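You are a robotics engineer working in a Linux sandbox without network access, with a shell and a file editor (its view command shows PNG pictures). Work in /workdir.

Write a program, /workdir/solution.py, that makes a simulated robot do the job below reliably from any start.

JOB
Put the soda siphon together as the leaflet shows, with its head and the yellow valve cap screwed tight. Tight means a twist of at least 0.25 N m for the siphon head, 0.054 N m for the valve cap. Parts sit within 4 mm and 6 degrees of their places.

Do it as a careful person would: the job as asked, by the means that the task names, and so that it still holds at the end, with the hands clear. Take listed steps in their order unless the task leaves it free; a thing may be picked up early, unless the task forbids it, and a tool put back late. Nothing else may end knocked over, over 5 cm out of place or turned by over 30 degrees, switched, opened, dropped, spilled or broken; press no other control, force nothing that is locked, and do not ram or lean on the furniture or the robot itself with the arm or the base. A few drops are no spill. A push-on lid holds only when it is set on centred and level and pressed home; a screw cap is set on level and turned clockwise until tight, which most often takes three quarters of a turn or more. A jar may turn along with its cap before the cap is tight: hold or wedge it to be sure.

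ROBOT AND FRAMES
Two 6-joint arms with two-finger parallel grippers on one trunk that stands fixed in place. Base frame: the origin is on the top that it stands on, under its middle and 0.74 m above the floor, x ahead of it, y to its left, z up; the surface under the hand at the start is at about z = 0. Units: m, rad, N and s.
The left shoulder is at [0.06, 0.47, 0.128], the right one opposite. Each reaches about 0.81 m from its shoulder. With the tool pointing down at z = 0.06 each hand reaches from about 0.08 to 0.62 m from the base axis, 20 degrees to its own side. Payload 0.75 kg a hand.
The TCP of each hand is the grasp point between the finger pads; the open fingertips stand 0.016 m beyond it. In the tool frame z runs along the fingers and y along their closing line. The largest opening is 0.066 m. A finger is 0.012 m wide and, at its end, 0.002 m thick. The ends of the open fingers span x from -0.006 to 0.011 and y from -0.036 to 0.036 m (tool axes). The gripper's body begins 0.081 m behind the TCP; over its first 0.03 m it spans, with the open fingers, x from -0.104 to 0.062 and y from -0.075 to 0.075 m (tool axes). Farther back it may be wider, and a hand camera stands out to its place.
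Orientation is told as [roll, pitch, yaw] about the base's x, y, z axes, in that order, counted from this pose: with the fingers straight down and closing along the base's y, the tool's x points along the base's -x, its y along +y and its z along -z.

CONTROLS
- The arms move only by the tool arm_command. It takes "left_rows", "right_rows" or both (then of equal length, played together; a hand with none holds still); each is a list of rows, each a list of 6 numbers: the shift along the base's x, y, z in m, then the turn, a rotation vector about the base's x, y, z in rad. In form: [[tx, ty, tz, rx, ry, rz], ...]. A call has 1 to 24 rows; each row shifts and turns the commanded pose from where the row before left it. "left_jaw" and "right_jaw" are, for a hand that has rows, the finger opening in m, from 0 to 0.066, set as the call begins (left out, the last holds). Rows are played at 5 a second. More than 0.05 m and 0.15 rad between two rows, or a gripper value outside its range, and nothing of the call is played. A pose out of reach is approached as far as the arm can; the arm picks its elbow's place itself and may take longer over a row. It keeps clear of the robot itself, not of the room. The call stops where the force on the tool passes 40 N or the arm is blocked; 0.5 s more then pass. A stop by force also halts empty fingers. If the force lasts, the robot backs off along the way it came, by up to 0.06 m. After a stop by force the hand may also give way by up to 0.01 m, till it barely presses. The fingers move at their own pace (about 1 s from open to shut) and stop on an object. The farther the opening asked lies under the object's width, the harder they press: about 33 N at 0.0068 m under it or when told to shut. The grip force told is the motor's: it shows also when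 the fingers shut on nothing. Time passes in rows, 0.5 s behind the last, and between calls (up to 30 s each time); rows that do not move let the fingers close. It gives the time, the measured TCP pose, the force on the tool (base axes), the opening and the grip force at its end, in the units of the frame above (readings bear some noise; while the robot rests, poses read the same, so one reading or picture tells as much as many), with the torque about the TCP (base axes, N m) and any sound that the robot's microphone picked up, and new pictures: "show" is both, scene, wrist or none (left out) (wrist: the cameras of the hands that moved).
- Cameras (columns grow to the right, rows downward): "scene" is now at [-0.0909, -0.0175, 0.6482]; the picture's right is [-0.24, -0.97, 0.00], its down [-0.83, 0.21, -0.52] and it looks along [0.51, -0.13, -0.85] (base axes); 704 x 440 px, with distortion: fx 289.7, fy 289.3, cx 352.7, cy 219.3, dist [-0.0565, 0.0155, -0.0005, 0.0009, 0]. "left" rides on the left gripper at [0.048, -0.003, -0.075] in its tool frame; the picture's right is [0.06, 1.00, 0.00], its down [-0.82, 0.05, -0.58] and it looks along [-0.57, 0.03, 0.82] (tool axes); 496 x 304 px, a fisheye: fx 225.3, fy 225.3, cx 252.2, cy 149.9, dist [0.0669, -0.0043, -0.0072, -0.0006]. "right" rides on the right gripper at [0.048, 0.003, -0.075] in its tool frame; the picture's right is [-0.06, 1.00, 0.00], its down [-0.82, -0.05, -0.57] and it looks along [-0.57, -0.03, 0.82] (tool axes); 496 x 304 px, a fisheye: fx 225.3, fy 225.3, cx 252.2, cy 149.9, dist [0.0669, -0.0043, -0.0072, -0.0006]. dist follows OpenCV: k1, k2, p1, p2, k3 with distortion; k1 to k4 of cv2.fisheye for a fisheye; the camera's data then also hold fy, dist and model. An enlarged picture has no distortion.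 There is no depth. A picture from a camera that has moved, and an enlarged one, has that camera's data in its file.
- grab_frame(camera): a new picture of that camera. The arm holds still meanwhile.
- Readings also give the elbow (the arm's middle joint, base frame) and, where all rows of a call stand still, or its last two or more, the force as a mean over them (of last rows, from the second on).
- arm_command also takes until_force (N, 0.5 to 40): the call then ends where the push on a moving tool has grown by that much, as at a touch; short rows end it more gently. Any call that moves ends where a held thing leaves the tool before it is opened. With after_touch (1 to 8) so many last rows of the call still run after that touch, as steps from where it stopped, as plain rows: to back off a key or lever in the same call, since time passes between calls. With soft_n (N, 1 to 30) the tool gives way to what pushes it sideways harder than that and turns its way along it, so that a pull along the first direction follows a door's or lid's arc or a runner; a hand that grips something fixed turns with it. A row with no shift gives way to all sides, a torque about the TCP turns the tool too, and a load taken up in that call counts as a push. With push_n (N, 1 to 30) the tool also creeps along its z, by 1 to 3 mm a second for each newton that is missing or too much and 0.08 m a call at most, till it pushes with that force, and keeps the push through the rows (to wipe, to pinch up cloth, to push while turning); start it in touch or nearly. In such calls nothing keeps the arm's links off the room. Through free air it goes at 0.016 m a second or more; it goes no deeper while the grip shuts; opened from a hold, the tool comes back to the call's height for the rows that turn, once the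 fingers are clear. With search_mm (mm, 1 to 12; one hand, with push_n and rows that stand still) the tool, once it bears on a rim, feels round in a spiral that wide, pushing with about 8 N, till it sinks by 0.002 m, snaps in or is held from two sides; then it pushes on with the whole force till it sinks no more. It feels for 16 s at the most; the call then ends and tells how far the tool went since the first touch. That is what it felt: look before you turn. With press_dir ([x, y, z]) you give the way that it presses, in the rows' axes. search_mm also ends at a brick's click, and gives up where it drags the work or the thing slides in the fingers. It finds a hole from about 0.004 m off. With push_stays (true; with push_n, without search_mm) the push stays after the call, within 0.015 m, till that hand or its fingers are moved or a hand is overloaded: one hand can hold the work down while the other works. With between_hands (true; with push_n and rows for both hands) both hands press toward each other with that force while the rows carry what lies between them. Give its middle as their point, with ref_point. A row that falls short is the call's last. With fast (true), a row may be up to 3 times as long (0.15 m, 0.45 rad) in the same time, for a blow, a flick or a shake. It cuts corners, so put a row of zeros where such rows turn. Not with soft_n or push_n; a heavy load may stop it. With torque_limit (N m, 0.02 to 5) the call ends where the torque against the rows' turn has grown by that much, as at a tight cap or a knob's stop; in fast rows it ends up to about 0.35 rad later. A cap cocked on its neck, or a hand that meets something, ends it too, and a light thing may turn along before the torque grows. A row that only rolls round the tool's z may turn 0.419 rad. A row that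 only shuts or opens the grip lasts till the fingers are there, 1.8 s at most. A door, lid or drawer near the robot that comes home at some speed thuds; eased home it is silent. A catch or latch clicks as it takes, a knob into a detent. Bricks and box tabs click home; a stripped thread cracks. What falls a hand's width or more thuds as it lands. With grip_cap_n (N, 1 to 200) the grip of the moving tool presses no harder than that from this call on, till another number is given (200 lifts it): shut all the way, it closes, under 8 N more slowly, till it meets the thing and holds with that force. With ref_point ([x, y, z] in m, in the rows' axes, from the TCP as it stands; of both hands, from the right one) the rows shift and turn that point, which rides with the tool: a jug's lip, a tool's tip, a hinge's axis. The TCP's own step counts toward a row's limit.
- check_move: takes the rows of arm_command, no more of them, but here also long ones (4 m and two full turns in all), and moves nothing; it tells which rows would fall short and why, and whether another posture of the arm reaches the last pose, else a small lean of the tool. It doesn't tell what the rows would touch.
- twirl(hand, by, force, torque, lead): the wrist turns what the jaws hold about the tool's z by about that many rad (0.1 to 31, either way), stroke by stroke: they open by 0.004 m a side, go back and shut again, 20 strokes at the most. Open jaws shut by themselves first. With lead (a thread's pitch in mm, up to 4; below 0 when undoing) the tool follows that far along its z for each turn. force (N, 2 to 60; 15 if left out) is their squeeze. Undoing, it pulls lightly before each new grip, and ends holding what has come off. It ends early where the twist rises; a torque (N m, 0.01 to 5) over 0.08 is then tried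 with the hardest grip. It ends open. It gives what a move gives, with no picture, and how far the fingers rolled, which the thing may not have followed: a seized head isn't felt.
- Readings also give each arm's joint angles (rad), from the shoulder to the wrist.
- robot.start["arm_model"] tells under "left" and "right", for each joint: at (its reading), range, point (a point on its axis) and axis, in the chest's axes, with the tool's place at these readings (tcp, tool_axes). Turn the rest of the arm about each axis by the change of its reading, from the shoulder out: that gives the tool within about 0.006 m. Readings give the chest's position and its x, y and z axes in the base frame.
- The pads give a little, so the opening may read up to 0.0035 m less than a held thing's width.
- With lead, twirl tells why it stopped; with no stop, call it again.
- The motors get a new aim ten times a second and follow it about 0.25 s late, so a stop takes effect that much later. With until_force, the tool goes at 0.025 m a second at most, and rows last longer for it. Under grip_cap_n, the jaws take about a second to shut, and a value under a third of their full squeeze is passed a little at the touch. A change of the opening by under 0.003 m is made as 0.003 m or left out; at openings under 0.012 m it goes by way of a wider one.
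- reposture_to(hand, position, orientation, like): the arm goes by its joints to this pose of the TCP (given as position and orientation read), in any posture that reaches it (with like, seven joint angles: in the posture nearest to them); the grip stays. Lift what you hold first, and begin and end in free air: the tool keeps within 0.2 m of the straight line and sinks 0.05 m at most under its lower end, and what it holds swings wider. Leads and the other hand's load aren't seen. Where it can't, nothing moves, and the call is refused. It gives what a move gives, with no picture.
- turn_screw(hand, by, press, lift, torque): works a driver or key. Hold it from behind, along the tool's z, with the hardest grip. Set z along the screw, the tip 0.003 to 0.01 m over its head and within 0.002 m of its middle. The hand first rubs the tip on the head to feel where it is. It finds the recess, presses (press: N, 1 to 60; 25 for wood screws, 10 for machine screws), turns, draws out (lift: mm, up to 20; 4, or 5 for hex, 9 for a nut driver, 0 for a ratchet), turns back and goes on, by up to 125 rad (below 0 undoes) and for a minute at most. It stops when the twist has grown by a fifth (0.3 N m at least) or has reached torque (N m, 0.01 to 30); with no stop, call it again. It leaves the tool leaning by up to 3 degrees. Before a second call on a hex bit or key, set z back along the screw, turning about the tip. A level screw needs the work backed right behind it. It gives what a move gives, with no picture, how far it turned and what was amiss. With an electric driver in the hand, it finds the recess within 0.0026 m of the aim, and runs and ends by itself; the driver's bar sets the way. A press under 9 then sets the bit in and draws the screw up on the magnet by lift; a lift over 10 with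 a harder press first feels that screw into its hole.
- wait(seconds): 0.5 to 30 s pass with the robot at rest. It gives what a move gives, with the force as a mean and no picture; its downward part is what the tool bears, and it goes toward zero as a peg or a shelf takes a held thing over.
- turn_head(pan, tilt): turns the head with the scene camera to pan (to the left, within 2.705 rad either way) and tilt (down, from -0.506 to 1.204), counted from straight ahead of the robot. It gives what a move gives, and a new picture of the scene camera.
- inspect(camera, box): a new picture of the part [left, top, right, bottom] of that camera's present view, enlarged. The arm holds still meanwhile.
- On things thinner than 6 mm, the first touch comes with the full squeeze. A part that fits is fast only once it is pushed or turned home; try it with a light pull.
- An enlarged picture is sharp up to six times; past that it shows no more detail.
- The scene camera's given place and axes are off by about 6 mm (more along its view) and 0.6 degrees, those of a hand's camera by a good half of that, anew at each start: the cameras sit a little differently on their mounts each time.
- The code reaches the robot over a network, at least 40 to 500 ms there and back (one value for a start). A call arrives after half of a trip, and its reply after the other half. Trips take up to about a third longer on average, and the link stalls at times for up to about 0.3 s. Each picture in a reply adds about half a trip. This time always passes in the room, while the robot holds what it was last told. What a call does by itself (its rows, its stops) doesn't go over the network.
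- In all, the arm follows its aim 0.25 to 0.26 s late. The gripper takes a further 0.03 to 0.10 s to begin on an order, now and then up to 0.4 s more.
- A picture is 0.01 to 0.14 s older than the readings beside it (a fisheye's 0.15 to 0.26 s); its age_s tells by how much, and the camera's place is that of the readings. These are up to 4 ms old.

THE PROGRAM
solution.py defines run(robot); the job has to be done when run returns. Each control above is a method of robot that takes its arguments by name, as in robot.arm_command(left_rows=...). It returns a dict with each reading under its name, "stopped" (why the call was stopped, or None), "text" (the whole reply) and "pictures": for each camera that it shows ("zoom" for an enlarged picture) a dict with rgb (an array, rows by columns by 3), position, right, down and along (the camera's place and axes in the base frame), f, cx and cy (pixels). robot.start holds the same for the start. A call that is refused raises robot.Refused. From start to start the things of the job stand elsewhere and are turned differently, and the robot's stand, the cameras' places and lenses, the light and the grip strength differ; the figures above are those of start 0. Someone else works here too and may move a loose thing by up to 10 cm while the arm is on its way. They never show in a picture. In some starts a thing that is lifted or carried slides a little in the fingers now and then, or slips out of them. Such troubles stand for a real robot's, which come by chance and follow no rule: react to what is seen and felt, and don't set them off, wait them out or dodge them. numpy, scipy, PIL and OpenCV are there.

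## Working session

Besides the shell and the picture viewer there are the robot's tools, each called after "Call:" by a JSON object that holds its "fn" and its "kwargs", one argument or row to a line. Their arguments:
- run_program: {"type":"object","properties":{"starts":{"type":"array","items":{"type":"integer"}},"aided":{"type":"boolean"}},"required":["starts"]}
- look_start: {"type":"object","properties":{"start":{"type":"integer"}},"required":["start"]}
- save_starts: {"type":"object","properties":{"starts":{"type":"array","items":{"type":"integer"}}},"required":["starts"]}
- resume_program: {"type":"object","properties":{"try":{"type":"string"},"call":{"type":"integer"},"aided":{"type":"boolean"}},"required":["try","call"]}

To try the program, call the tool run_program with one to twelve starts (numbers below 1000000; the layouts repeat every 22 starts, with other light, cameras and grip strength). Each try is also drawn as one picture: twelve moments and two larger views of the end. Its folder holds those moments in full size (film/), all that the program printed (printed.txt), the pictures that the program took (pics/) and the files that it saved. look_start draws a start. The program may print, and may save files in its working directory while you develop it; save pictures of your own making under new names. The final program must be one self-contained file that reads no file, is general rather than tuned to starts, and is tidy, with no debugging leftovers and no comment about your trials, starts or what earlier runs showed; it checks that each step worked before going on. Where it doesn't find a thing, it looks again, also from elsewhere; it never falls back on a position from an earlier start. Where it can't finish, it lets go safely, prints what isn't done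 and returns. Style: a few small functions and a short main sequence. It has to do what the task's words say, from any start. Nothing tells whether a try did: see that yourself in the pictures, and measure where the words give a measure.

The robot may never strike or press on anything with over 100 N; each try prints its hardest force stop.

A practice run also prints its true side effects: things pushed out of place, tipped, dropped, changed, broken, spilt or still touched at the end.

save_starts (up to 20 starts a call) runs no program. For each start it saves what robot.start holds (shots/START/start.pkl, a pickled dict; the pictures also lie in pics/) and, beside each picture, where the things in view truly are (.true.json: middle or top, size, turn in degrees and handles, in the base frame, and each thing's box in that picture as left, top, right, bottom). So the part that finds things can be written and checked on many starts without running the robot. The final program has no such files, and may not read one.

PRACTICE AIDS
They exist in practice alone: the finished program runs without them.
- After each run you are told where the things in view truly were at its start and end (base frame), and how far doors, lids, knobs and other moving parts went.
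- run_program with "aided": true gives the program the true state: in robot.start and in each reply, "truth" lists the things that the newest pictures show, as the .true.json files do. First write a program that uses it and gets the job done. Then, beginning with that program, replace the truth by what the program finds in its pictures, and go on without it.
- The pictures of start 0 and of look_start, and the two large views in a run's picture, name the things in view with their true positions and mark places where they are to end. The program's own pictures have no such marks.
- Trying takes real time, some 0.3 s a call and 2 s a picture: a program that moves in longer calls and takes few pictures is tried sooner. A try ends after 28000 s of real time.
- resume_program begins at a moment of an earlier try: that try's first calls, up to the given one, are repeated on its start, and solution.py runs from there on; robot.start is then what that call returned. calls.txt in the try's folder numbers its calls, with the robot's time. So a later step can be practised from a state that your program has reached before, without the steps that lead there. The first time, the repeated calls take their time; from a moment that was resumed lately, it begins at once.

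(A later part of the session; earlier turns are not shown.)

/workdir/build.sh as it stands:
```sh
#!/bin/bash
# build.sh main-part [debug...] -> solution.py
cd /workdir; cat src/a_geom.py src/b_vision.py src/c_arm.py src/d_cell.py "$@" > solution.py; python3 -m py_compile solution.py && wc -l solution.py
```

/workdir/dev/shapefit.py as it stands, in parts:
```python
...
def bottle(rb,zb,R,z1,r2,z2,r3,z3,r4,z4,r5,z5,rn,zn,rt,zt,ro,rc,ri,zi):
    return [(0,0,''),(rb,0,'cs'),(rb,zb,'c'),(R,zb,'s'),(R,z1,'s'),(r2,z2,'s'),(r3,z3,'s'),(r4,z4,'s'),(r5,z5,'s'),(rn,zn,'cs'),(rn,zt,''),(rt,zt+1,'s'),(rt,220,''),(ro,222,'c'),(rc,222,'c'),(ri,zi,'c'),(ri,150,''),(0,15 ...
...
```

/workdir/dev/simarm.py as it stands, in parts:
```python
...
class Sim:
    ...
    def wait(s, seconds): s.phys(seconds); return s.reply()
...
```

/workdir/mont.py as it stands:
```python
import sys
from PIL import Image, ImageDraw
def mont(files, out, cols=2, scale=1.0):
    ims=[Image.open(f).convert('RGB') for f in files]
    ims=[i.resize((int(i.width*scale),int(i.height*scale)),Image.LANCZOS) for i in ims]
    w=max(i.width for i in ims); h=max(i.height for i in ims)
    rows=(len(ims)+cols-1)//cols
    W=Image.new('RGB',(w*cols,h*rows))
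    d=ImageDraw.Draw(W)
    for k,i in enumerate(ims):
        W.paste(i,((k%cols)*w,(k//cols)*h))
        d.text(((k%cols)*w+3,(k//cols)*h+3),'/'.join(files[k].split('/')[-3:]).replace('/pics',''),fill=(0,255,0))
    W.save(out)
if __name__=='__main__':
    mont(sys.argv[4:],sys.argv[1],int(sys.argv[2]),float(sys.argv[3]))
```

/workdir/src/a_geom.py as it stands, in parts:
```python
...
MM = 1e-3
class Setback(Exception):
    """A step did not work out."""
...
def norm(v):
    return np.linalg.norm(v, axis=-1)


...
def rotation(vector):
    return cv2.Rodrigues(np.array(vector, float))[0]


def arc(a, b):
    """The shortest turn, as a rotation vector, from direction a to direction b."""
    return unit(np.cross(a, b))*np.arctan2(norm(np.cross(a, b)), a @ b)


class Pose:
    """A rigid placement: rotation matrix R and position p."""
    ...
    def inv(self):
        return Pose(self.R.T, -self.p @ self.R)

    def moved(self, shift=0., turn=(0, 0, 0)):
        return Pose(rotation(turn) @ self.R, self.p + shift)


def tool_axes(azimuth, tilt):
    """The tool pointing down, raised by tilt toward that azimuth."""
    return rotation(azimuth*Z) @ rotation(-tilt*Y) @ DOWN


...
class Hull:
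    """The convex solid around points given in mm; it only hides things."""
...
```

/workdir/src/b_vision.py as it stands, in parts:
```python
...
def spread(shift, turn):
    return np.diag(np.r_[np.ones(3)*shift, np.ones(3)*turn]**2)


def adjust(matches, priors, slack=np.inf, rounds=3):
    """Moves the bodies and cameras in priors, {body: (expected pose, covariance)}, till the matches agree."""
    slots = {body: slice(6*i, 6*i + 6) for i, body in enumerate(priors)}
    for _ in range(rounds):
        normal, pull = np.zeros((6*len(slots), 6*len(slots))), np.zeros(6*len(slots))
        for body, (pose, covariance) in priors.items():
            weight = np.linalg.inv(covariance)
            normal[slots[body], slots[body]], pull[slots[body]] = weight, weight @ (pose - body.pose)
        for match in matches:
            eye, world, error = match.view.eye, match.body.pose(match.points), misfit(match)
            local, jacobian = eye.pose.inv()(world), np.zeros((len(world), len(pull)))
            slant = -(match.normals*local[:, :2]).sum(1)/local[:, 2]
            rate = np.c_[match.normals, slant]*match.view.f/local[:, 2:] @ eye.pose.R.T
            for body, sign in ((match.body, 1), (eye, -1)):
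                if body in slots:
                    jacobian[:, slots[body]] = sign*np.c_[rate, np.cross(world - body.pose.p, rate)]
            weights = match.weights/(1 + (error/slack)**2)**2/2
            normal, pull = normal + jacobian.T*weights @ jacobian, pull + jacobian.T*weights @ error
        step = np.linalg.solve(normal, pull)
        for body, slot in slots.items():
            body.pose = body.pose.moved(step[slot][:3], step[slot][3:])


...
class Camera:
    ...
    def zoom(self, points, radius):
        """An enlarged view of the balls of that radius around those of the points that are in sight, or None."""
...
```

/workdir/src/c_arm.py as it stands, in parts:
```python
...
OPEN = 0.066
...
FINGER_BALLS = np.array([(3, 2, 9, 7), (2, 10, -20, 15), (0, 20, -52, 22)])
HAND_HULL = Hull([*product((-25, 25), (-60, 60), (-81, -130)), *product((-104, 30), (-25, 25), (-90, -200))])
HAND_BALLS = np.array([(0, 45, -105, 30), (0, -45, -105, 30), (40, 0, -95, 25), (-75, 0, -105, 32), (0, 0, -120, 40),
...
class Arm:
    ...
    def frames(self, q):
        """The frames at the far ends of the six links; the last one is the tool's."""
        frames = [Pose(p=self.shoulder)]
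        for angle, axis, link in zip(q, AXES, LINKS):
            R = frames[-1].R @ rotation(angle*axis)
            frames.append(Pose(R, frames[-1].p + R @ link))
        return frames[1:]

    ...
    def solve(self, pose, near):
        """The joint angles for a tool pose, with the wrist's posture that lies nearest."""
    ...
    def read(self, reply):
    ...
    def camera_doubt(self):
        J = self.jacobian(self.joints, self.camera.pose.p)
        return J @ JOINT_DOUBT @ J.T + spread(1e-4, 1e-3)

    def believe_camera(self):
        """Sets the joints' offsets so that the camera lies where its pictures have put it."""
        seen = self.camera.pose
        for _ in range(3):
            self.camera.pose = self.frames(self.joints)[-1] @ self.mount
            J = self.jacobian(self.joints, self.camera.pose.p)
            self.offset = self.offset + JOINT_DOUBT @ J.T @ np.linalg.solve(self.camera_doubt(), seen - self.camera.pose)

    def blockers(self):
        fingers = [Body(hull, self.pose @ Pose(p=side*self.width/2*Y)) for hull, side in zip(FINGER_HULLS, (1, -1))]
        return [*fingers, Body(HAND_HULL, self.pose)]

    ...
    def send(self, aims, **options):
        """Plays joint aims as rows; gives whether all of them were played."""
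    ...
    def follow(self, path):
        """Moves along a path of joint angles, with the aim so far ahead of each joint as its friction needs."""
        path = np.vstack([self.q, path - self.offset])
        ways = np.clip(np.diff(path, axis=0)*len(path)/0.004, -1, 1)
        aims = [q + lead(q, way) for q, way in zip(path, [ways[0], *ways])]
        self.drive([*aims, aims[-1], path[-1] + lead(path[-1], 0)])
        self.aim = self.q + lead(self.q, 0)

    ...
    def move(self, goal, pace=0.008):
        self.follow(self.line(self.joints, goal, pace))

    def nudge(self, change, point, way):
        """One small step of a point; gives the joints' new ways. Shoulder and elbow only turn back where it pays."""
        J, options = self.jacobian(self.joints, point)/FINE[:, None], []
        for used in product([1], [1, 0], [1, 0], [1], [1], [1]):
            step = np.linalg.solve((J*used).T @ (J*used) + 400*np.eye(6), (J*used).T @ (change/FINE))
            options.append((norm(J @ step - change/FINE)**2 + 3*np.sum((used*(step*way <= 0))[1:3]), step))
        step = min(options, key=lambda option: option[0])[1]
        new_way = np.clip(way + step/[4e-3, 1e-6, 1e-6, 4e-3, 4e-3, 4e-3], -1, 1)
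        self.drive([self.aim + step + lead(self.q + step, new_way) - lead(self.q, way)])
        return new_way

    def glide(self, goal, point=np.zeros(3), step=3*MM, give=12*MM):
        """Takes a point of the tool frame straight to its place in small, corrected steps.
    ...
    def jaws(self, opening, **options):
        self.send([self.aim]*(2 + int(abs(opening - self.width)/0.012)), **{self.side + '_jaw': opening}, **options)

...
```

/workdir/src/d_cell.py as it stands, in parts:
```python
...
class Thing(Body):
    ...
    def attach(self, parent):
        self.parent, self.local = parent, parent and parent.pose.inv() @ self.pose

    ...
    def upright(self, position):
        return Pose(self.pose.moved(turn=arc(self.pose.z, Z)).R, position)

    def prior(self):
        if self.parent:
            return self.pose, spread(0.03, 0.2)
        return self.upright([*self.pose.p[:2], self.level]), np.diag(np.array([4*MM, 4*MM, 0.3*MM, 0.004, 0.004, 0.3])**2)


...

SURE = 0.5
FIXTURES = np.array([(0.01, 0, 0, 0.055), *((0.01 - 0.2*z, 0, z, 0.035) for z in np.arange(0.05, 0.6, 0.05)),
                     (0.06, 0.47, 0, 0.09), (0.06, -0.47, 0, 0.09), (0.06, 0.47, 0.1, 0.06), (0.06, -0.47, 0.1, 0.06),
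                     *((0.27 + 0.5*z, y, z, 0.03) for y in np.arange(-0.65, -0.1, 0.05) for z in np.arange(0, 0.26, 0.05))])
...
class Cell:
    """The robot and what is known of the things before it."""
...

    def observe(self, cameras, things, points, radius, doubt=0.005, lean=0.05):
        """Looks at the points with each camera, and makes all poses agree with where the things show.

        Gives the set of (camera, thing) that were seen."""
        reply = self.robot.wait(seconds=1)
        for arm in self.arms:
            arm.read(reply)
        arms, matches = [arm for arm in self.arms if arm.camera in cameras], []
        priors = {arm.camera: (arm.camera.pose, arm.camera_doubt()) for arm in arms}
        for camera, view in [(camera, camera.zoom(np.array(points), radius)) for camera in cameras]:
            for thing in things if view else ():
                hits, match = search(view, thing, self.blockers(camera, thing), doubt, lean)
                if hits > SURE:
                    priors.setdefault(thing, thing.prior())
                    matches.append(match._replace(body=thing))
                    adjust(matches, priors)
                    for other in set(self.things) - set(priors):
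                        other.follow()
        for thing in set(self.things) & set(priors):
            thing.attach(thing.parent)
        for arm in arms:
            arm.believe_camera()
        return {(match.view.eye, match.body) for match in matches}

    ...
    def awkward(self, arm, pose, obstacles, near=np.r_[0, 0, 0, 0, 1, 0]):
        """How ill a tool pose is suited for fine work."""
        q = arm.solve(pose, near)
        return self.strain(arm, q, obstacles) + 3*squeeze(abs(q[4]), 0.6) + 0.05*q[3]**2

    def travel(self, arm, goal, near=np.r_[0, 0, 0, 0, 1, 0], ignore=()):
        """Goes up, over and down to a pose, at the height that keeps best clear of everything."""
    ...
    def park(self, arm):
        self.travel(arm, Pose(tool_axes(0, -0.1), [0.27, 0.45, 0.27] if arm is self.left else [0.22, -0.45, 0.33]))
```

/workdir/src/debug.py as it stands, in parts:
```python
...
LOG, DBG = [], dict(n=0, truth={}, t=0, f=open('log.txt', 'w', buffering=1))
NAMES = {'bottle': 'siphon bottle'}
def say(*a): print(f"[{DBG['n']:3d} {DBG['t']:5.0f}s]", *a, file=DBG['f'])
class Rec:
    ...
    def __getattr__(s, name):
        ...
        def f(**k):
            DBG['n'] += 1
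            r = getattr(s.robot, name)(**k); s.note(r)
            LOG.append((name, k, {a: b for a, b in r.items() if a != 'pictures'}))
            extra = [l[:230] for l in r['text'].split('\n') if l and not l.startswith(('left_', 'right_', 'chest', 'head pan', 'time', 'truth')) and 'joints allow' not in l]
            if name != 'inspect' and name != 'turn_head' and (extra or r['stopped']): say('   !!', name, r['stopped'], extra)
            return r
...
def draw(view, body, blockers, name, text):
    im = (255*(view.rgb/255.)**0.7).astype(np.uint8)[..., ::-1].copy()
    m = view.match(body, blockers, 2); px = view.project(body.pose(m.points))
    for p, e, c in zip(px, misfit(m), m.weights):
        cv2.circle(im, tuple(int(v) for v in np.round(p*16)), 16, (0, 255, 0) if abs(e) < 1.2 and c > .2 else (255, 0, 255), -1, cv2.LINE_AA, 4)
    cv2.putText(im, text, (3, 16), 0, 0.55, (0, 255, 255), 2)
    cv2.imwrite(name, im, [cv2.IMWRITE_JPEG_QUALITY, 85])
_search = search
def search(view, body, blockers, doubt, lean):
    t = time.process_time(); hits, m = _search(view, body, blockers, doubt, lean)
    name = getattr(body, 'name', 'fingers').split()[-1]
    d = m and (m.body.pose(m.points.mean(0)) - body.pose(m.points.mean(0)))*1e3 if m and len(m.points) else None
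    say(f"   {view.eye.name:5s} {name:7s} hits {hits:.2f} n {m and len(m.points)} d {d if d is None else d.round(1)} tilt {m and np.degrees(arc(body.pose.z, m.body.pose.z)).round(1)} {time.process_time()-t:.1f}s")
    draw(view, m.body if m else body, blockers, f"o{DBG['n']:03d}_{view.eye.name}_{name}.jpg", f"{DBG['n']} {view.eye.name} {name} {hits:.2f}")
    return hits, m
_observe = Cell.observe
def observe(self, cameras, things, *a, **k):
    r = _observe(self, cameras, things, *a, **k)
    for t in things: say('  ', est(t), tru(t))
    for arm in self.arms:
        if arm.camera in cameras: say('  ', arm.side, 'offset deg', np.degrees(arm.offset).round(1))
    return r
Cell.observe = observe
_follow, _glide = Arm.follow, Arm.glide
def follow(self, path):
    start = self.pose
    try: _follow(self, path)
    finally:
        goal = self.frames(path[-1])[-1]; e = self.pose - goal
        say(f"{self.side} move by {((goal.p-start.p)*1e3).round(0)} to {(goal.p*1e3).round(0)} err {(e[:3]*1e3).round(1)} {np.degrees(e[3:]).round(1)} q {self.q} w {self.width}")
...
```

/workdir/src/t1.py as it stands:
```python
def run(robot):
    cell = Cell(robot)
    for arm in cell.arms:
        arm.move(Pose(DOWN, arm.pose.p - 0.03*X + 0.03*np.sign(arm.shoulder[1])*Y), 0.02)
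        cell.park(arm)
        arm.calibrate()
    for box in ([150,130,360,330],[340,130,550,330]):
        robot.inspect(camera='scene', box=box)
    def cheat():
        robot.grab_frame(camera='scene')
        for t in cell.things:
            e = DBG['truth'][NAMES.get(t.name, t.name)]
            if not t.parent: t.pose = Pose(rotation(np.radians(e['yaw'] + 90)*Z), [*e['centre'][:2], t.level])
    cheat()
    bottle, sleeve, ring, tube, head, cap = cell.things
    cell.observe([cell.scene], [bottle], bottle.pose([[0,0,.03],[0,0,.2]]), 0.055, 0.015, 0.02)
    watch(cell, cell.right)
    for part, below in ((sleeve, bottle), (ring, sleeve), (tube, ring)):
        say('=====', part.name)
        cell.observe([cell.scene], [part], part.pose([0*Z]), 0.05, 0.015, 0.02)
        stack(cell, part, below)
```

```bash
cd /workdir; tail -n +12 runs/011_start3/log.txt | cut -c1-220 | head -90
```

```text
[ 18    50s]    right fingers hits 0.98 n 137 d [ 5.4  5.1 -1.4] tilt [ 0.1  0.3 -0. ] 0.1s
[ 21    50s]    !! grab_frame None ['taken']
[ 23    52s]    scene bottle  hits 0.92 n 298 d [ 3.8 -7.9  4.3] tilt [-0.6 -0.2  0. ] 1.0s
[ 23    52s]    bottle est [169.1 -63.5 111. ] tilt [-0.49  0.01] true [163. -55. 111.] z[0.0, 0.222] tilt 0 yaw -79.0 @23
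[ 26    68s] right move by [-51. 267. -60.] to [ 169. -184.  270.] err [ 1.6 -0.  -1. ] [ 0.   0.2 -0. ] q [ 0.95 -0.56  2.1   0.45  1.04 -0.73] w 0.066
[ 28    70s]    right bottle  hits 0.84 n 184 d [ -2.3  -4.9 -19.8] tilt [-3.6 -0.5  0. ] 0.7s
[ 28    70s]    bottle est [168.8 -61.5 111. ] tilt [-0.11 -0.02] true [163. -55. 111.] z[0.0, 0.222] tilt 0 yaw -79.0 @28
[ 28    70s]    right offset deg [-0.3 -1.9  0.6  1.9 -2.1  1. ]
[ 28    70s] ===== neck sleeve
[ 30    73s]    scene sleeve  hits 0.89 n 258 d [ 3.2 -8.3  3.3] tilt [-0.5 -0.5  0. ] 0.9s
[ 30    73s]    neck sleeve est [217.1 247.1  33.5] tilt [-0.21 -0.23] true [212. 254.  34.] z[0.006, 0.061] tilt 0 yaw -98.0 @30
[ 31    75s] left jaws 0.061 {} -> 0.061 0.1
[ 34    90s] left move by [ -23. -181. -137.] to [247. 269. 129.] err [-1.5  0.7  3.8] [-0.   0.4 -0.1] q [-0.45 -0.07  2.1  -0.53  1.44  2.23] w 0.061
[ 36    92s]    left  sleeve  hits 0.92 n 224 d [-4.1 14.4 -8. ] tilt [ 2.2 -2.1  0. ] 0.8s
[ 36    92s]    neck sleeve est [214.6 247.8  33.5] tilt [ 0.01 -0.05] true [212. 254.  34.] z[0.006, 0.061] tilt 0 yaw -98.0 @36
[ 36    92s]    left offset deg [ 0.3  1.2 -1.1 -3.3  0.6 -1. ]
[ 37    96s] left move by [-18.  -4. -45.] to [230. 256.  93.] err [-0.3  1.5 -1. ] [ 0.2  0.4 -0.1] q [-0.54  0.01  2.17 -0.46  1.34  2.35] w 0.061
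[ 39    98s]    left  sleeve  hits 0.92 n 342 d [-1.9 -1.1 -2.1] tilt [-0.  -0.1 -0. ] 0.8s
[ 39    98s]    neck sleeve est [214.  247.3  33.5] tilt [ 0.   -0.01] true [212. 254.  34.] z[0.006, 0.061] tilt 0 yaw -98.0 @39
[ 39    98s]    left offset deg [ 0.5  1.1 -1.3 -3.2  1.  -1.2]
[ 64   121s] left glide by [-13.7  -9.3 -26.6] err [-0.4 -0.5 -0.7] [ 0.8  1.9 -1. ] left 29 24 21 17 14 9 5 2 1 0 -1 -1 -1 -1 0 0 0 0 0 -0 -0 -0 -1 -1 -1 side 0.1 0.6 0.2 0.7 0.6 0.9 0.4 0.2 0.6 0.6 0.8 0.2 0.3 0.3 0.7 
[ 66   123s]    left  sleeve  hits 0.94 n 354 d [-0.8 -0.9 -1.3] tilt [0.1 0.  0. ] 0.8s
[ 66   123s]    neck sleeve est [213.9 247.   33.5] tilt [ 0. -0.] true [212. 254.  34.] z[0.006, 0.061] tilt 0 yaw -98.0 @66
[ 66   123s]    left offset deg [ 0.6  1.  -1.4 -3.1  1.2 -1. ]
[ 74   131s] left glide by [ 0.1  0.  -0.2] err [ 0.3 -0.6  0. ] [-0.1 -0.1  0.2] left 2 1 1 0 0 0 0 0 side 1.1 0.8 1.6 0.7 0.6 0.6 0.6 0.6 F [-2.9, 1.0, -1.6] w 0.061
[ 75   134s] left jaws 0.0 {} -> 0.0338 19.7
[ 84   142s] left glide by [ 0.  0. 36.] err [ 0.1 -0.9  0.3] [-0.3 -0.1 -0.2] left 33 27 22 18 13 8 3 0 -0 side 0.3 0.1 0.5 2.1 1.4 0.6 0.7 0.6 0.9 F [0.4, -0.1, -0.1] w 0.0338
[ 86   143s]    left  sleeve  hits 0.89 n 326 d [-0.6 -1.  -0.1] tilt [ 0.   0.3 -0. ] 1.0s
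[ 86   143s]    neck sleeve est [213.3 245.1  69.6] tilt [-0.35  0.05] true [213. 252.  69.] z[0.042, 0.097] tilt 0 yaw -99.0 @86
[ 86   143s]    left offset deg [ 0.5  1.  -1.4 -3.   1.3 -0.8]
[ 91   171s] left move by [ -50. -305.  210.] to [168. -57. 313.] err [ 0.8 -2.  -1.6] [ 0.3 -0.4 -0.1] q [-1.4   0.26  1.06  0.1   1.22 -0.05] w 0.0338
[ 95   172s]    left  sleeve  hits 0.85 n 332 d [-0.1  0.3  0.2] tilt [-0.2  0.1 -0. ] 1.4s
[ 95   172s]    left  bottle  hits 0.92 n 84 d [-11.8  -0.2  -3.1] tilt [ 0.7 -0.3  0. ] 0.4s
[ 95   172s]    scene sleeve  hits 0.84 n 70 d [-1.8  1.1  6.8] tilt [-0.7 -1.   0. ] 0.5s
[ 95   172s]    scene bottle  hits 0.91 n 189 d [-3.2  0.6  4.8] tilt [-0.5 -0.2 -0. ] 0.9s
[ 95   172s]    right sleeve  hits 0.97 n 86 d [-0.2 -0.1 -0.3] tilt [0.9 0.2 0. ] 0.5s
[ 95   172s]    right bottle  hits 0.86 n 168 d [ 0.4  1.2 -1.1] tilt [-0.   0.2 -0. ] 0.7s
[ 95   172s]    neck sleeve est [181.8 -62.6 281.8] tilt [-0.49  0.11] true [176. -55. 281.] z[0.253, 0.308] tilt 0 yaw -22.0 @95
[ 95   172s]    bottle est [168.7 -63.2 111.6] tilt [-0.35 -0.03] true [163. -55. 111.] z[0.0, 0.222] tilt 0 yaw -79.0 @95
[ 95   172s]    left offset deg [ 1.9  1.3 -2.4 -3.2  1.5 -1.5]
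[ 95   172s]    right offset deg [-0.  -1.5 -0.2  1.3 -1.4  1.9]
[ 96   180s] left move by [-13.  -0. -17.] to [167. -59. 299.] err [1.4 2.3 0.3] [-0.1 -0.   0.3] q [-1.43  0.23  1.16  0.13  1.16 -0.09] w 0.0338
[100   182s]    left  sleeve  hits 0.83 n 277 d [0.  0.2 0.2] tilt [-0.1 -0.1  0. ] 0.8s
[100   182s]    left  bottle  hits 0.90 n 93 d [0.4 0.3 0.5] tilt [ 0.7  0.2 -0. ] 0.3s
[100   182s]    scene sleeve  hits 0.89 n 91 d [-2.5  2.3  4.2] tilt [-0.3 -0.3  0. ] 0.5s
[100   182s]    scene bottle  hits 0.88 n 193 d [-2.3  1.6  4.8] tilt [-0.6 -0.3  0. ] 0.8s
[100   182s]    right sleeve  hits 0.95 n 113 d [-0.1  0.8  0.3] tilt [-0.3  0.1 -0. ] 0.3s
[100   182s]    right bottle  hits 0.89 n 213 d [ 0.1  0.3 -0.6] tilt [-0.3 -0.1  0. ] 0.6s
[100   182s]    neck sleeve est [169.5 -60.1 266.4] tilt [-0.29 -0.31] true [164. -53. 265.] z[0.238, 0.293] tilt 0 yaw -22.0 @100
[100   182s]    bottle est [168.6 -63.6 111.9] tilt [-0.54 -0.17] true [163. -55. 111.] z[0.0, 0.222] tilt 0 yaw -79.0 @100
[100   182s]    left offset deg [ 2.5  1.2 -2.3 -5.2  1.4  2.2]
[100   182s]    right offset deg [-0.  -2.   0.3  1.3 -1.7  1.7]
[103   189s] left glide by [-1.4 -2.3 -6. ] err [-0.1 -0.1 -0.4] [ 0.4  0.2 -0.1] left 1 -0 -0 side 0.8 0.5 0.1 F [-0.6, 4.3, -4.3] w 0.0338
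[107   190s]    left  sleeve  hits 0.84 n 293 d [-0.  -0.1 -0.2] tilt [ 0.1  0.  -0. ] 0.8s
[107   190s]    left  bottle  hits 0.91 n 93 d [-0.4  0.2  0.2] tilt [ 0.4  0.2 -0. ] 0.3s
[107   190s]    scene sleeve  hits 0.84 n 101 d [-1.5  2.3  2.9] tilt [-0.1  0.1  0. ] 0.5s
[107   190s]    scene bottle  hits 0.78 n 194 d [-1.9  1.8  4.3] tilt [-0.6 -0.3  0. ] 0.8s
[107   190s]    right sleeve  hits 0.86 n 159 d [-0.6 -0.9  0.2] tilt [-0.9 -0.3  0. ] 0.4s
[107   190s]    right bottle  hits 0.87 n 221 d [-0.   1.6  0. ] tilt [ 0.5  0.1 -0. ] 0.6s
[107   190s]    neck sleeve est [168.9 -63.  260.2] tilt [0.23 0.49] true [163. -56. 260.] z[0.232, 0.287] tilt 1 yaw -22.0 @107
[107   190s]    bottle est [168.2 -63.6 111.8] tilt [-0.56  0.04] true [163. -55. 111.] z[0.0, 0.222] tilt 0 yaw -79.0 @107
[107   190s]    left offset deg [ 2.7  1.2 -2.2 -5.5  1.2  2.2]
[107   190s]    right offset deg [ 0.  -1.8  0.1  1.3 -1.6  2.1]
[115   202s] left glide by [ -0.5   0.4 -21.9] err [-0.2  0.3 -0.3] [1.4 0.4 0.1] left 18 14 14 11 6 2 -0 -0 side 1.4 0.9 0.8 1.0 0.8 0.3 0.4 0.4 F [0.5, -3.7, 0.2] w 0.0338
[119   204s]    left  sleeve  hits 0.81 n 331 d [ 0.  -0.  -0.1] tilt [-0.2 -0.   0. ] 1.0s
[119   204s]    left  bottle  hits 0.84 n 90 d [ 0.5 -0.1  0. ] tilt [ 0.7  0.4 -0. ] 0.3s
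[119   204s]    scene sleeve  hits 0.71 n 51 d [-1.8  2.2  3.3] tilt [-1.1  1.3  0. ] 0.5s
[119   204s]    scene bottle  hits 0.63 n 154 d [-0.2  2.6  1. ] tilt [-0.1 -0.2  0. ] 0.5s
[119   204s]    right sleeve  hits 0.85 n 294 d [-0.3  0.4  0.7] tilt [ 0.5 -0.2 -0. ] 0.9s
[119   204s]    right bottle  hits 0.73 n 172 d [ 0.1  0.4 -0.8] tilt [-0.6  0.2  0. ] 0.5s
[119   204s]    neck sleeve est [168.  -62.8 237.1] tilt [0.35 0.26] true [162. -55. 237.] z[0.209, 0.265] tilt 1 yaw -22.0 @119
[119   204s]    bottle est [168.  -63.5 111.2] tilt [-0.38  0.26] true [163. -55. 111.] z[0.0, 0.222] tilt 0 yaw -79.0 @119
[119   204s]    left offset deg [ 3.   0.6 -1.  -6.4 -0.1  3.8]
[119   204s]    right offset deg [ 0.1 -1.9  0.1  1.1 -1.6  2.5]
[128   216s] left glide by [  0.5   0.1 -29.4] err [0.1 0.2 1.2] [ 0.9 -0.   0.1] left 23 19 16 13 12 9 7 1 1 side 0.2 1.0 0.4 0.5 0.7 0.2 0.7 0.3 0.2 F [0.6, 1.1, -1.9] w 0.0338
[132   218s]    left  sleeve  hits 0.87 n 229 d [-0.1  0.1  0. ] tilt [-0.4 -0.1 -0. ] 0.9s
[132   218s]    left  bottle  hits 0.86 n 79 d [ 0.4  0.2 -0.3] tilt [-0.1  0.2 -0. ] 0.3s
[132   218s]    scene sleeve  hits 0.38 n 53 d [-1.9  0.4  2.2] tilt [-0.1  0.9  0. ] 0.6s
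[132   218s]    scene bottle  hits 0.72 n 54 d [0.4 0.1 0.8] tilt [-1.1  0.   0. ] 0.4s
[132   218s]    right sleeve  hits 0.90 n 236 d [ 0.1  0.1 -0. ] tilt [0.  0.5 0. ] 1.0s
[132   218s]    right bottle  hits 0.70 n 172 d [ 0.1  0.  -0.7] tilt [-0.3 -0.1  0. ] 0.6s
[132   218s]    neck sleeve est [168.  -62.6 208.9] tilt [ 0.09 -0.61] true [162. -55. 209.] z[0.181, 0.237] tilt 1 yaw -22.0 @132
[132   218s]    bottle est [168.7 -64.4 111. ] tilt [-0.89 -0.16] true [163. -55. 111.] z[0.0, 0.222] tilt 0 yaw -79.0 @132
[132   218s]    left offset deg [ 2.5  0.3 -0.4 -5.  -0.9  2. ]
[132   218s]    right offset deg [ 1.1 -1.8 -0.2 -0.3 -1.7  4. ]
[133   224s] left jaws 0.051000000000000004 {} -> 0.0508 0.0
[134   228s] left move by [-6. 21. 42.] to [161. -38. 284.] err [-0.8 -2.3 -1.2] [ 0.4 -0.1 -0.1] q [-1.44  0.18  1.25  0.14  1.16 -0.1 ] w 0.0508
[138   229s]    scene bottle  hits 0.90 n 110 d [-0.5  0.3  1.1] tilt [ 0.5 -0.3  0. ] 0.9s
[138   229s]    scene sleeve  hits 0.75 n 213 d [-4.3  1.   6.4] tilt [-1.3 -0.5 -0. ] 1.1s
[138   229s]    right bottle  hits 0.60 n 217 d [-0.2  0.7 -0.4] tilt [-0.8  0.1 -0. ] 0.9s
```

```bash
cd /workdir && tail -n +102 runs/011_start3/log.txt | cut -c1-200 | grep -v offset | head -30; cd runs/011_start3; python3 ../../mont.py ../../v/a.png 4 0.7 o066* o095_left_b* o107_scene_b* o107_right_s* o138_right_s* o138_left_s* o138_scene_s* $(ls o1[5-6]*ring* | tail -1)
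```

```text
[138   229s]    right sleeve  hits 0.80 n 309 d [ 3.8 -1.4 -6.6] tilt [ 0.3  0.4 -0. ] 1.4s
[138   229s]    left  bottle  hits 0.77 n 56 d [-1.3 -1.6  0.5] tilt [ 0.9  0.7 -0. ] 0.5s
[138   229s]    left  sleeve  hits 0.96 n 310 d [-0.4  0.7  0.4] tilt [-0.4 -0.3  0. ] 1.2s
[138   229s]    bottle est [168.8 -63.6 111.5] tilt [-0.47 -0.19] true [163. -55. 111.] z[0.0, 0.222] tilt 0 yaw -79.0 @138
[138   229s]    neck sleeve est [167.8 -63.  200.2] tilt [-0.48 -0.22] true [162. -55. 200.] z[0.172, 0.227] tilt 0 yaw -24.0 @138
[138   229s] ===== sealing ring
[140   238s]    scene ring    hits 0.91 n 210 d [ 3.9 -8.8  2.9] tilt [-0.5 -0.7  0. ] 1.0s
[140   238s]    sealing ring est [207.4 177.   35. ] tilt [-0.11 -0.13] true [202. 185.  35.] z[0.028, 0.042] tilt 0 yaw -98.0 @140
[141   241s] left jaws 0.061 {} -> 0.0608 0.2
[145   262s] left move by [  81.  231. -171.] to [241. 193. 113.] err [-0.4  0.5  2.5] [0.1 0.3 0.1] q [-0.73  0.12  1.93 -0.44  1.41  2.13] w 0.0608
[147   263s]    left  ring    hits 0.95 n 182 d [ 3.9 -6.3  4.4] tilt [-4.7 -0.5 -0. ] 0.6s
[147   263s]    sealing ring est [208.5 180.8  35. ] tilt [-0.11  0.02] true [202. 185.  35.] z[0.028, 0.042] tilt 0 yaw -98.0 @147
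[148   267s] left move by [-15.  -9. -36.] to [224. 190.  77.] err [ 0.4 -1.   0.3] [-0.2  0.1 -0.2] q [-0.75  0.13  2.06 -0.54  1.23  2.22] w 0.0608
[150   269s]    left  ring    hits 0.96 n 261 d [0.3 0.1 0.1] tilt [-0.3  0.   0. ] 0.9s
[150   269s]    sealing ring est [208.7 181.3  35. ] tilt [-0.01  0.01] true [202. 185.  35.] z[0.028, 0.042] tilt 0 yaw -98.0 @150
[163   282s] left glide by [-12.3  -5.9 -25.8] err [ 0.1 -0.1  0.6] [ 0.1  0.5 -0.4] left 26 23 19 15 13 9 4 1 1 1 1 0 1 side 0.8 1.5 1.5 0.3 1.0 0.2 1.5 0.4 0.7 0.6 0.6 0.5 0.3 F [3.2, -1.5, 4.9] w 0
[165   283s]    left  ring    hits 0.94 n 264 d [ 0.2 -0.3 -0.7] tilt [-0.1  0.1 -0. ] 0.6s
[165   283s]    sealing ring est [208.8 181.3  35. ] tilt [-0.  0.] true [202. 184.  35.] z[0.028, 0.042] tilt 0 yaw -98.0 @165
[165   283s] left glide by [ 0.1 -0.2 -1.4] err [-0.1  0.2  1.4] [ 0.2  0.4 -0.6] left  side  F [2.7, -2.3, 3.9] w 0.061
[166   287s] left jaws 0.0 {} -> 0.027 20.2
[166   287s] Traceback (most recent call last):
  File "solution.py", line 832, in run
    try: _run(Rec(robot))
         ~~~~^^^^^^^^^^^^
  File "solution.py", line 750, in run
    stack(cell, part, below)
    ~~~~~^^^^^^^^^^^^^^^^^^^
  File "solution.py", line 705, in stack
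    pick(cell, arm, part, choose_grip(cell, arm, part, below))
    ~~~~^^^^^^^^^^^^^^^^^^^^^^^^^^^^^^^^^^^^^^^^^^^^^^^^^^^^^^
```

View /workdir/v/a.png

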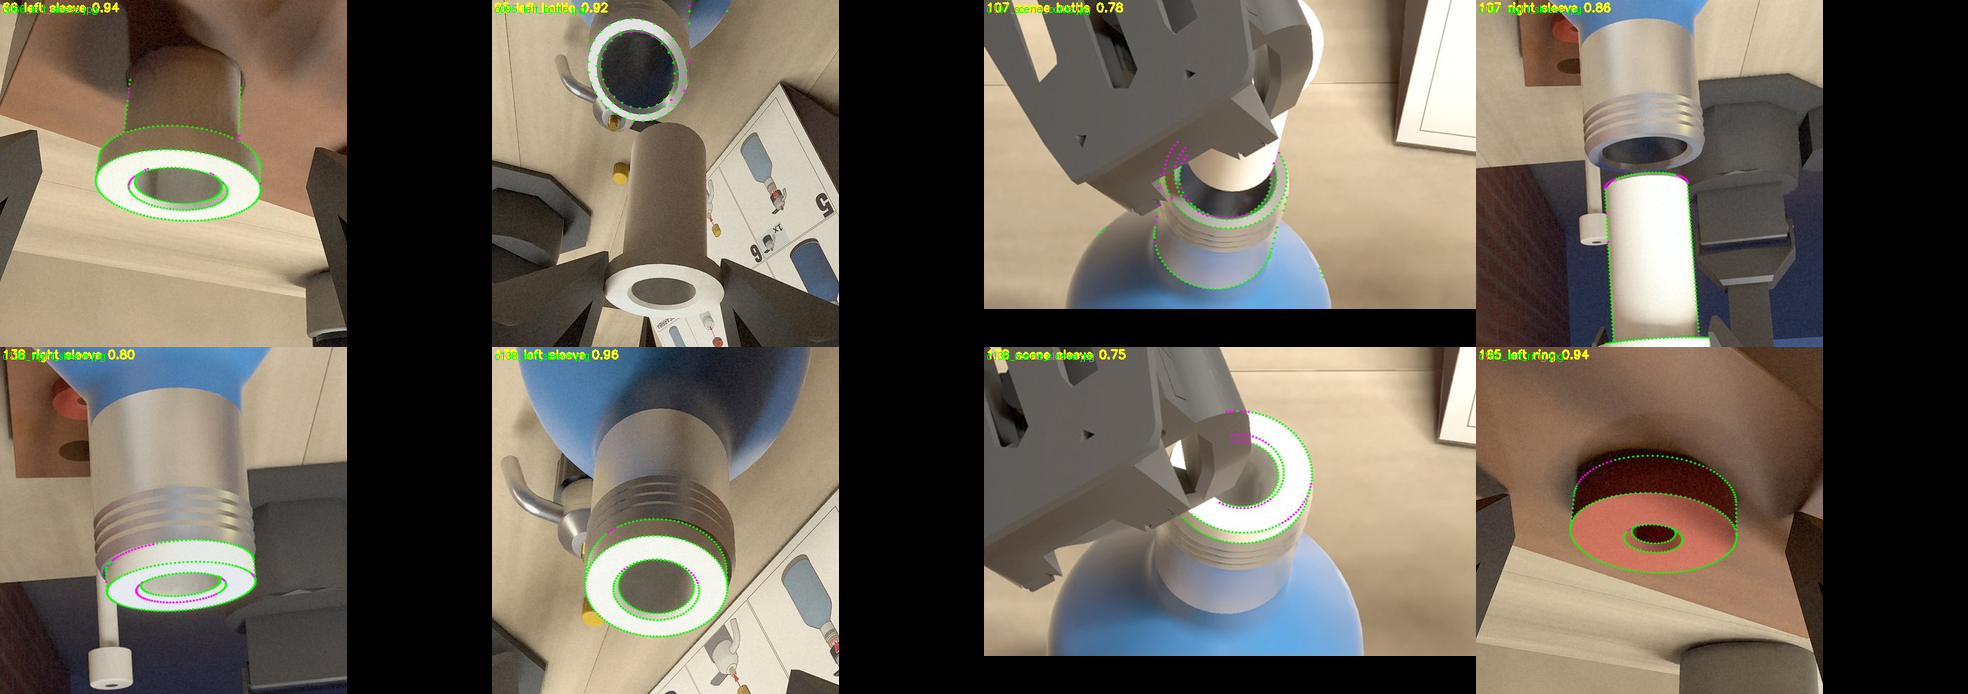

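```bash
cd /workdir && python3 - <<'EOF'
s=open('src/c_arm.py').read()
s=s.replace("+ 3*np.sum((used*","+ 0.8*np.sum((used*")
s=s.replace("HAND_HULL = Hull([*product((-25, 25), (-60, 60), (-81, -130)), *product((-104, 30), (-25, 25), (-90, -200))])",
 "HAND_HULL = Hull([*product((-35, 35), (-75, 75), (-70, -130)), *product((-104, 62), (-30, 30), (-81, -120)),\n                  *product((-35, 35), (-35, 35), (-230,))])")
open('src/c_arm.py','w').write(s)
s=open('src/b_vision.py').read()
s=s.replace("**2)**2/2\n","**2)**2/6\n")
open('src/b_vision.py','w').write(s)
s=open('src/d_cell.py').read()
a=s.index('    def observe('); b=s.index('    def blockers(')
s=s[:a]+'''    def observe(self, cameras, things, points, radius, doubt):
        """Looks at the points with each camera, and makes all poses agree with where the things show.

        doubt tells how far off the poses may be, as a share of the worst. Gives the (camera, thing) pairs seen."""
        reply, matches = self.robot.wait(seconds=1), []
        priors = {self.scene: (self.scene.pose, spread(0.006, 0.01)*doubt**4)}
        for arm in self.arms:
            arm.read(reply)
            priors[arm.camera] = arm.camera.pose, arm.camera_doubt()*doubt**2
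        for view in filter(None, [camera.zoom(np.array(points), radius + 0.025*doubt) for camera in cameras]):
            for thing in things:
                lean = (0.03 + 0.06*doubt)*(2 if thing.parent else 1)
                hits, match = search(view, thing, self.blockers(view.eye, thing), 0.025*doubt, lean)
                if hits > SURE:
                    priors.setdefault(thing, thing.prior())
                    matches.append(match._replace(body=thing))
                    adjust(matches, priors)
                    for other in set(self.things) - set(priors):
                        other.follow()
        for thing in set(self.things) & set(priors):
            thing.attach(thing.parent)
        for arm in self.arms:
            arm.believe_camera()
        return {(match.view.eye, match.body) for match in matches}

'''+s[b:]
s=s.replace("SURE = 0.5\n","SURE = 0.5\nWIDE, FAIR, CLOSE = 1., 0.35, 0.18\n")
open('src/d_cell.py','w').write(s)
s=open('src/debug.py').read()
a=s.index('_search = search'); b=s.index('_follow, _glide')
s=s[:a]+'''_search = search
def search(view, body, blockers, doubt, lean):
    hits, m = _search(view, body, blockers, doubt, lean)
    name = getattr(body, 'name', 'fingers').split()[-1]
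    d = norm(m.body.pose(m.points.mean(0)) - body.pose(m.points.mean(0)))*1e3 if m and len(m.points) else -1
    DBG.setdefault('seen', []).append(f"{view.eye.name[0]}.{name} {hits:.2f}/{m and len(m.points)} d{d:.1f}")
    draw(view, m.body if m else body, blockers, f"o{DBG['n']:03d}_{view.eye.name}_{name}.jpg", f"{DBG['n']} {view.eye.name} {name} {hits:.2f}")
    return hits, m
def mid(thing):
    z = thing.shape.corners[:, 1]; return thing.pose([0, 0, (z.min()+z.max())/2])*1e3
_observe = Cell.observe
def observe(self, cameras, things, *a, **k):
    DBG['seen'] = []; r = _observe(self, cameras, things, *a, **k); s = ''
    for t in things:
        T = DBG['truth'].get(NAMES.get(t.name, t.name)); B = DBG['truth'].get('siphon bottle')
        if t is self.bottle and len(things) > 1: continue
        s += f" | {t.name.split()[-1]} rel {np.round(mid(t) - self.bottle.pose.p*1e3, 1)} tilt {np.degrees(arc(Z, t.pose.z))[:2].round(1)}"
        if T and B: s += f" true {np.array(T['centre'])*1e3 - np.array(B['centre'])*[1e3, 1e3, 0]} {T['tilt']} y{T['yaw']}"
    say('  see', ', '.join(DBG['seen']), s, *[f'off{np.degrees(a.offset).round(1)}' for a in self.arms if a.camera is cameras[0]])
    return r
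Cell.observe = observe
'''+s[b:]
s=s.replace("if name != 'inspect' and name != 'turn_head' and","if name not in ('inspect', 'turn_head', 'grab_frame') and")
open('src/debug.py','w').write(s)
EOF
cat > src/e_job.py <<'EOF'
# ---------------------------------------------------------------- the steps of the job

# Where the pads (a point of the tool frame) take a part (a height on its axis), how wide it is there, how hard they
# may press, and the tilts of the tool that suit; then the height of the part's seat on the part below it, and how
# far over that seat the two first meet.
Handling = namedtuple('Handling', 'pad height width force tilts seat entry')
HANDLING = {
    'bottle': Handling((0.002, 0, 0.006), 0.193, 0.037, 200, (1.7,), 0., 0.),
    'neck sleeve': Handling((0.002, 0, 0.009), 0.0025, 0.035, 200, (0.6, 0.5, 0.7, 0.8, 0.9), 0.222, 0.05),
    'sealing ring': Handling((0.0035, 0, 0.012), 0.005, 0.033, 8, (0.5, 0.6, 0.7, 0.8), 0.005, 0.006),
    'riser tube': Handling((0.002, 0, 0.009), 0.007, 0.018, 200, (1.0, 0.9, 1.1, 1.2, 1.3), 0.008, 0.1905),
    'siphon head': Handling((0, 0, 0.012), 0.014, 0.0496, 200, (0.,), 0.209, 0.04),
    'valve cap': Handling((0, 0, 0.012), 0.009, 0.02, 15, (0.,), 0.061, 0.01)}
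SPINS = np.radians(np.arange(0, 360, 10))
WRIST_UP = np.array([0, 0, 0, 0, -1, 0])


def grip_pose(part, spin, tilt):
    """The tool's pose in the part's frame."""
    how, axes = HANDLING[part.name], tool_axes(spin, tilt)
    return Pose(axes, how.height*Z - axes @ how.pad)


def backed(pose, distance):
    return pose.moved(distance*(0.2*Z - pose.z))


def placing(cell, arm, part, below, grip):
    """The best way round to hold a part over its seat: its cost, and the part's pose on the seat."""
    how, obstacles = HANDLING[part.name], cell.obstacles(arm, [part])
    seats = [Pose(rotation(spin*Z), below.pose(how.seat*Z)) for spin in SPINS]
    costs = [sum(cell.awkward(arm, seat.moved(lift*Z) @ grip, obstacles) for lift in (0.01, how.entry + 0.02)) for seat in seats]
    return min(costs), seats[np.argmin(costs)]


def choose_grip(cell, arm, part, below):
    obstacles, options = cell.obstacles(arm, [part]), []
    for rank, tilt in enumerate(HANDLING[part.name].tilts):
        later = placing(cell, arm, part, below, grip_pose(part, 0, tilt))[0] + 0.1*rank if below else 0
        for spin in SPINS[np.abs(np.sin(SPINS)) < 0.4] if part.shape.lines.size else SPINS:
            pose = part.pose @ grip_pose(part, spin, tilt)
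            cost = sum(cell.awkward(arm, p, obstacles) for p in (pose, backed(pose, 0.06), pose.moved(0.04*Z)))
            options.append((cost + later, spin, tilt))
    return grip_pose(part, *min(options)[1:])


def grasp(cell, arm, part, grip):
    """Closes in on a part under the hand's camera and takes hold of it."""
    how = HANDLING[part.name]
    arm.jaws(min(OPEN, how.width + 0.026))
    cell.travel(arm, backed(part.pose @ grip, 0.06))
    for back, doubt in ((0.025, WIDE), (0., FAIR), (0., CLOSE)):
        if not cell.observe([arm.camera], [part], part.pose([how.height*Z]), 0.035, doubt):
            raise Setback(f'the {part.name} is not where it was seen')
        (arm.move if back else arm.glide)(backed(part.pose @ grip, back))
    arm.jaws(0., grip_cap_n=how.force)
    if abs(arm.width + 0.002 - how.width) > 0.005:
        raise Setback(f'the fingers missed the {part.name}')


def pick(cell, arm, part, below):
    grasp(cell, arm, part, choose_grip(cell, arm, part, below))
    part.attach(arm)
    depth = max(0, part.sunk - part.shape.corners[:, 1].min())
    arm.load, part.sunk = part, -1.
    arm.glide(arm.pose.moved((depth + 0.008)*Z), step=4*MM)
    cell.observe([arm.camera], [part], part.pose([HANDLING[part.name].height*Z]), 0.04, FAIR)


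def line_up(cell, arm, part, below, lift, doubt):
    """Looks from all sides, then brings the held part upright and centred to that height over its seat."""
    how, cameras = HANDLING[part.name], [arm.camera, cell.scene, cell.other(arm).camera]
    seat = below.pose(how.seat*Z)
    mouth = seat + max(how.entry + part.shape.corners[:, 1].min(), 0)*Z
    points = [mouth - 0.015*Z, mouth + 0.025*Z, arm.pose.p][:2]
    cell.observe(cameras, list(dict.fromkeys([part, cell.bottle, below])), points, 0.035, doubt)
    goal = part.upright(below.pose(how.seat*Z) + lift*Z) @ part.local.inv()
    return goal, part.local(-min(how.entry, lift)*Z)


def stack(cell, part, below):
    arm, how = cell.left, HANDLING[part.name]
    pick(cell, arm, part, below)
    grip = part.local.inv()
    cell.travel(arm, placing(cell, arm, part, below, grip)[1].moved((how.entry + 0.03)*Z) @ grip)
    arm.move(line_up(cell, arm, part, below, how.entry + 0.015, WIDE)[0])
    arm.glide(*line_up(cell, arm, part, below, how.entry + 0.01, FAIR))
    for lift in [*np.arange(how.entry - 0.012, 0.02, -0.045), 0.008 if how.entry > 0.01 else 0.003]:
        goal, point = line_up(cell, arm, part, below, lift, CLOSE)
        arm.glide(goal, point)
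    line_up(cell, arm, part, below, lift, CLOSE)
    arm.jaws(how.width + 0.016)
    arm.load = None
    part.pose = part.upright(below.pose(how.seat*Z))
    part.attach(cell.bottle)
    arm.move(backed(arm.pose, 0.04))
    cell.observe([cell.right.camera, arm.camera], [cell.bottle, part], part.pose([-0.01*Z]), 0.04, FAIR)


def watch(cell, arm):
    """Sets a hand's camera to look at the bottle's neck from the side."""
    poses = [Pose(tool_axes(spin, 0.7), cell.bottle.pose.p + 0.27*Z - 0.12*rotation(spin*Z) @ X) for spin in SPINS]
    obstacles = cell.obstacles(arm)
    cell.travel(arm, min(poses, key=lambda pose: cell.awkward(arm, pose, obstacles) - abs(pose.z[1])))
    cell.observe([arm.camera], [cell.bottle], cell.bottle.pose([0.19*Z]), 0.05, WIDE)


EOF
python3 - <<'EOF'
s=open('/workdir/src/t1.py').read()
a=s.index("    cell.observe([cell.scene], [bottle]")
s=s[:a]+'''    cell.observe([cell.scene], [bottle], bottle.pose([[0,0,.03],[0,0,.2]]), 0.04, WIDE)
    watch(cell, cell.right)
    for part, below in ((sleeve, bottle), (ring, sleeve), (tube, ring)):
        say('=====', part.name)
        cell.observe([cell.scene], [part], part.pose([0*Z]), 0.04, 0.5)
        stack(cell, part, below)
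    L, R = cell.arms
    say('===== hold')
    grasp(cell, L, bottle, choose_grip(cell, L, bottle, None))
    def screwtest(part, below, tight, step):
        how = HANDLING[part.name]
        cell.park(R)
        cell.observe([cell.scene], [part], part.pose([0.02*Z]), 0.05, 0.5)
        pick(cell, R, part, below)
        grip = part.local.inv()
        q = R.solve(Pose(p=below.pose(how.seat*Z) + (how.entry + 0.015)*Z) @ grip, np.r_[0,0,0,0,1,0]); q[5] = -2.6
        cell.travel(R, R.frames(q)[-1])
        say(R.reply['text'].split('allow')[-1][:60])
        R.move(line_up(cell, R, part, below, how.entry + 0.01, 0.6)[0])
        R.glide(*line_up(cell, R, part, below, how.entry + 0.008, FAIR))
        R.glide(*line_up(cell, R, part, below, -0.005, CLOSE), step=2*MM)
        line_up(cell, R, part, below, 0, CLOSE)
        t0 = R.reply['right_wrist_torque'][2]
        while R.q[5] < 2.8:
            R.send([R.aim + [0, 0, 0, 0, 0, step]], show='none')
            T = {t['name']: t for t in robot.grab_frame(camera='right')['truth']}.get(part.name) if int(R.q[5]/step) % 4 == 0 else None
            say(f"q6 {R.q[5]:.3f} lag {R.aim[5]-R.q[5]:.3f} T {R.reply['right_wrist_torque']} F {R.reply['right_force']} p {(R.pose.p*1e3).round(1)} LT {R.reply['left_wrist_torque'][2]}", T and (T['centre'], T['yaw'], T['tilt']))
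            if R.aim[5] - R.q[5] > tight: break
        line_up(cell, R, part, below, 0, FAIR)
        R.jaws(OPEN); R.load = None; part.attach(bottle)
        R.move(R.pose.moved(0.04*Z))
        cell.observe([L.camera, R.camera], [bottle, part], part.pose([0*Z]), 0.04, FAIR)
    say('===== head')
    screwtest(head, bottle, 0.05, 0.15)
'''
open('/workdir/src/t1.py','w').write(s)
EOF
./build.sh src/e_job.py src/t1.py src/debug.py
```

```text
877 solution.py
```

Call:
{"fn": "run_program", "kwargs": {
  "starts": [3],
  "aided": true
}}

```text
start 3: the program ran to its end; ended at 548 s after 351 calls; force stops 0; side effects: none; picture: runs/012_start3/film.png
truly, at the start (base frame, m): siphon bottle middle [0.163, -0.055, 0.111], turned -79.0 degrees; neck sleeve middle [0.212, 0.254, 0.034], turned -98.0 degrees; sealing ring middle [0.202, 0.185, 0.035], turned -98.0 degrees; riser tube middle [0.192, 0.116, 0.108], turned -98.0 degrees; siphon head middle [0.164, -0.209, 0.036], turned -104.0 degrees; valve cap middle [0.19, -0.327, 0.009], turned -119.0 degrees; leaflet middle [0.378, -0.386, 0.133], turned -99.0 degrees; drying block middle [0.202, 0.185, 0.017], turned -98.0 degrees
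truly, at the end (base frame, m): siphon bottle middle [0.161, -0.054, 0.111], turned -76.0 degrees; neck sleeve middle [0.161, -0.054, 0.2], turned -23.0 degrees; sealing ring middle [0.161, -0.054, 0.228], turned 5.0 degrees; riser tube middle [-0.014, -0.164, 0.004], turned -55.0 degrees; siphon head middle [0.164, -0.209, 0.036], turned -104.0 degrees; valve cap middle [0.19, -0.327, 0.009], turned -119.0 degrees; leaflet middle [0.378, -0.386, 0.133], turned -99.0 degrees; drying block middle [0.199, 0.187, 0.017], turned -98.0 degrees
 line 454, in nudge
    self.drive([self.aim + step + lead(self.q + step, new_way) - lead(self.q, way)])
    ~~~~~~~~~~^^^^^^^^^^^^^^^^^^^^^^^^^^^^^^^^^^^^^^^^^^^^^^^^^^^^^^^^^^^^^^^^^^^^^^
  File "solution.py", line 857, in drive
    _drive(self, aims); DBG.setdefault('trace', []).append((self.pose, 0))
    ~~~~~~^^^^^^^^^^^^
  File "solution.py", line 425, in drive
    raise Setback(f'the {self.side} arm was stopped ({self.reply["stopped"]})')
<run_path>.Setback: the left arm was stopped (stopped in row 1 (left hand): the held thing left the tool; the commanded pose is now the measured one)
```

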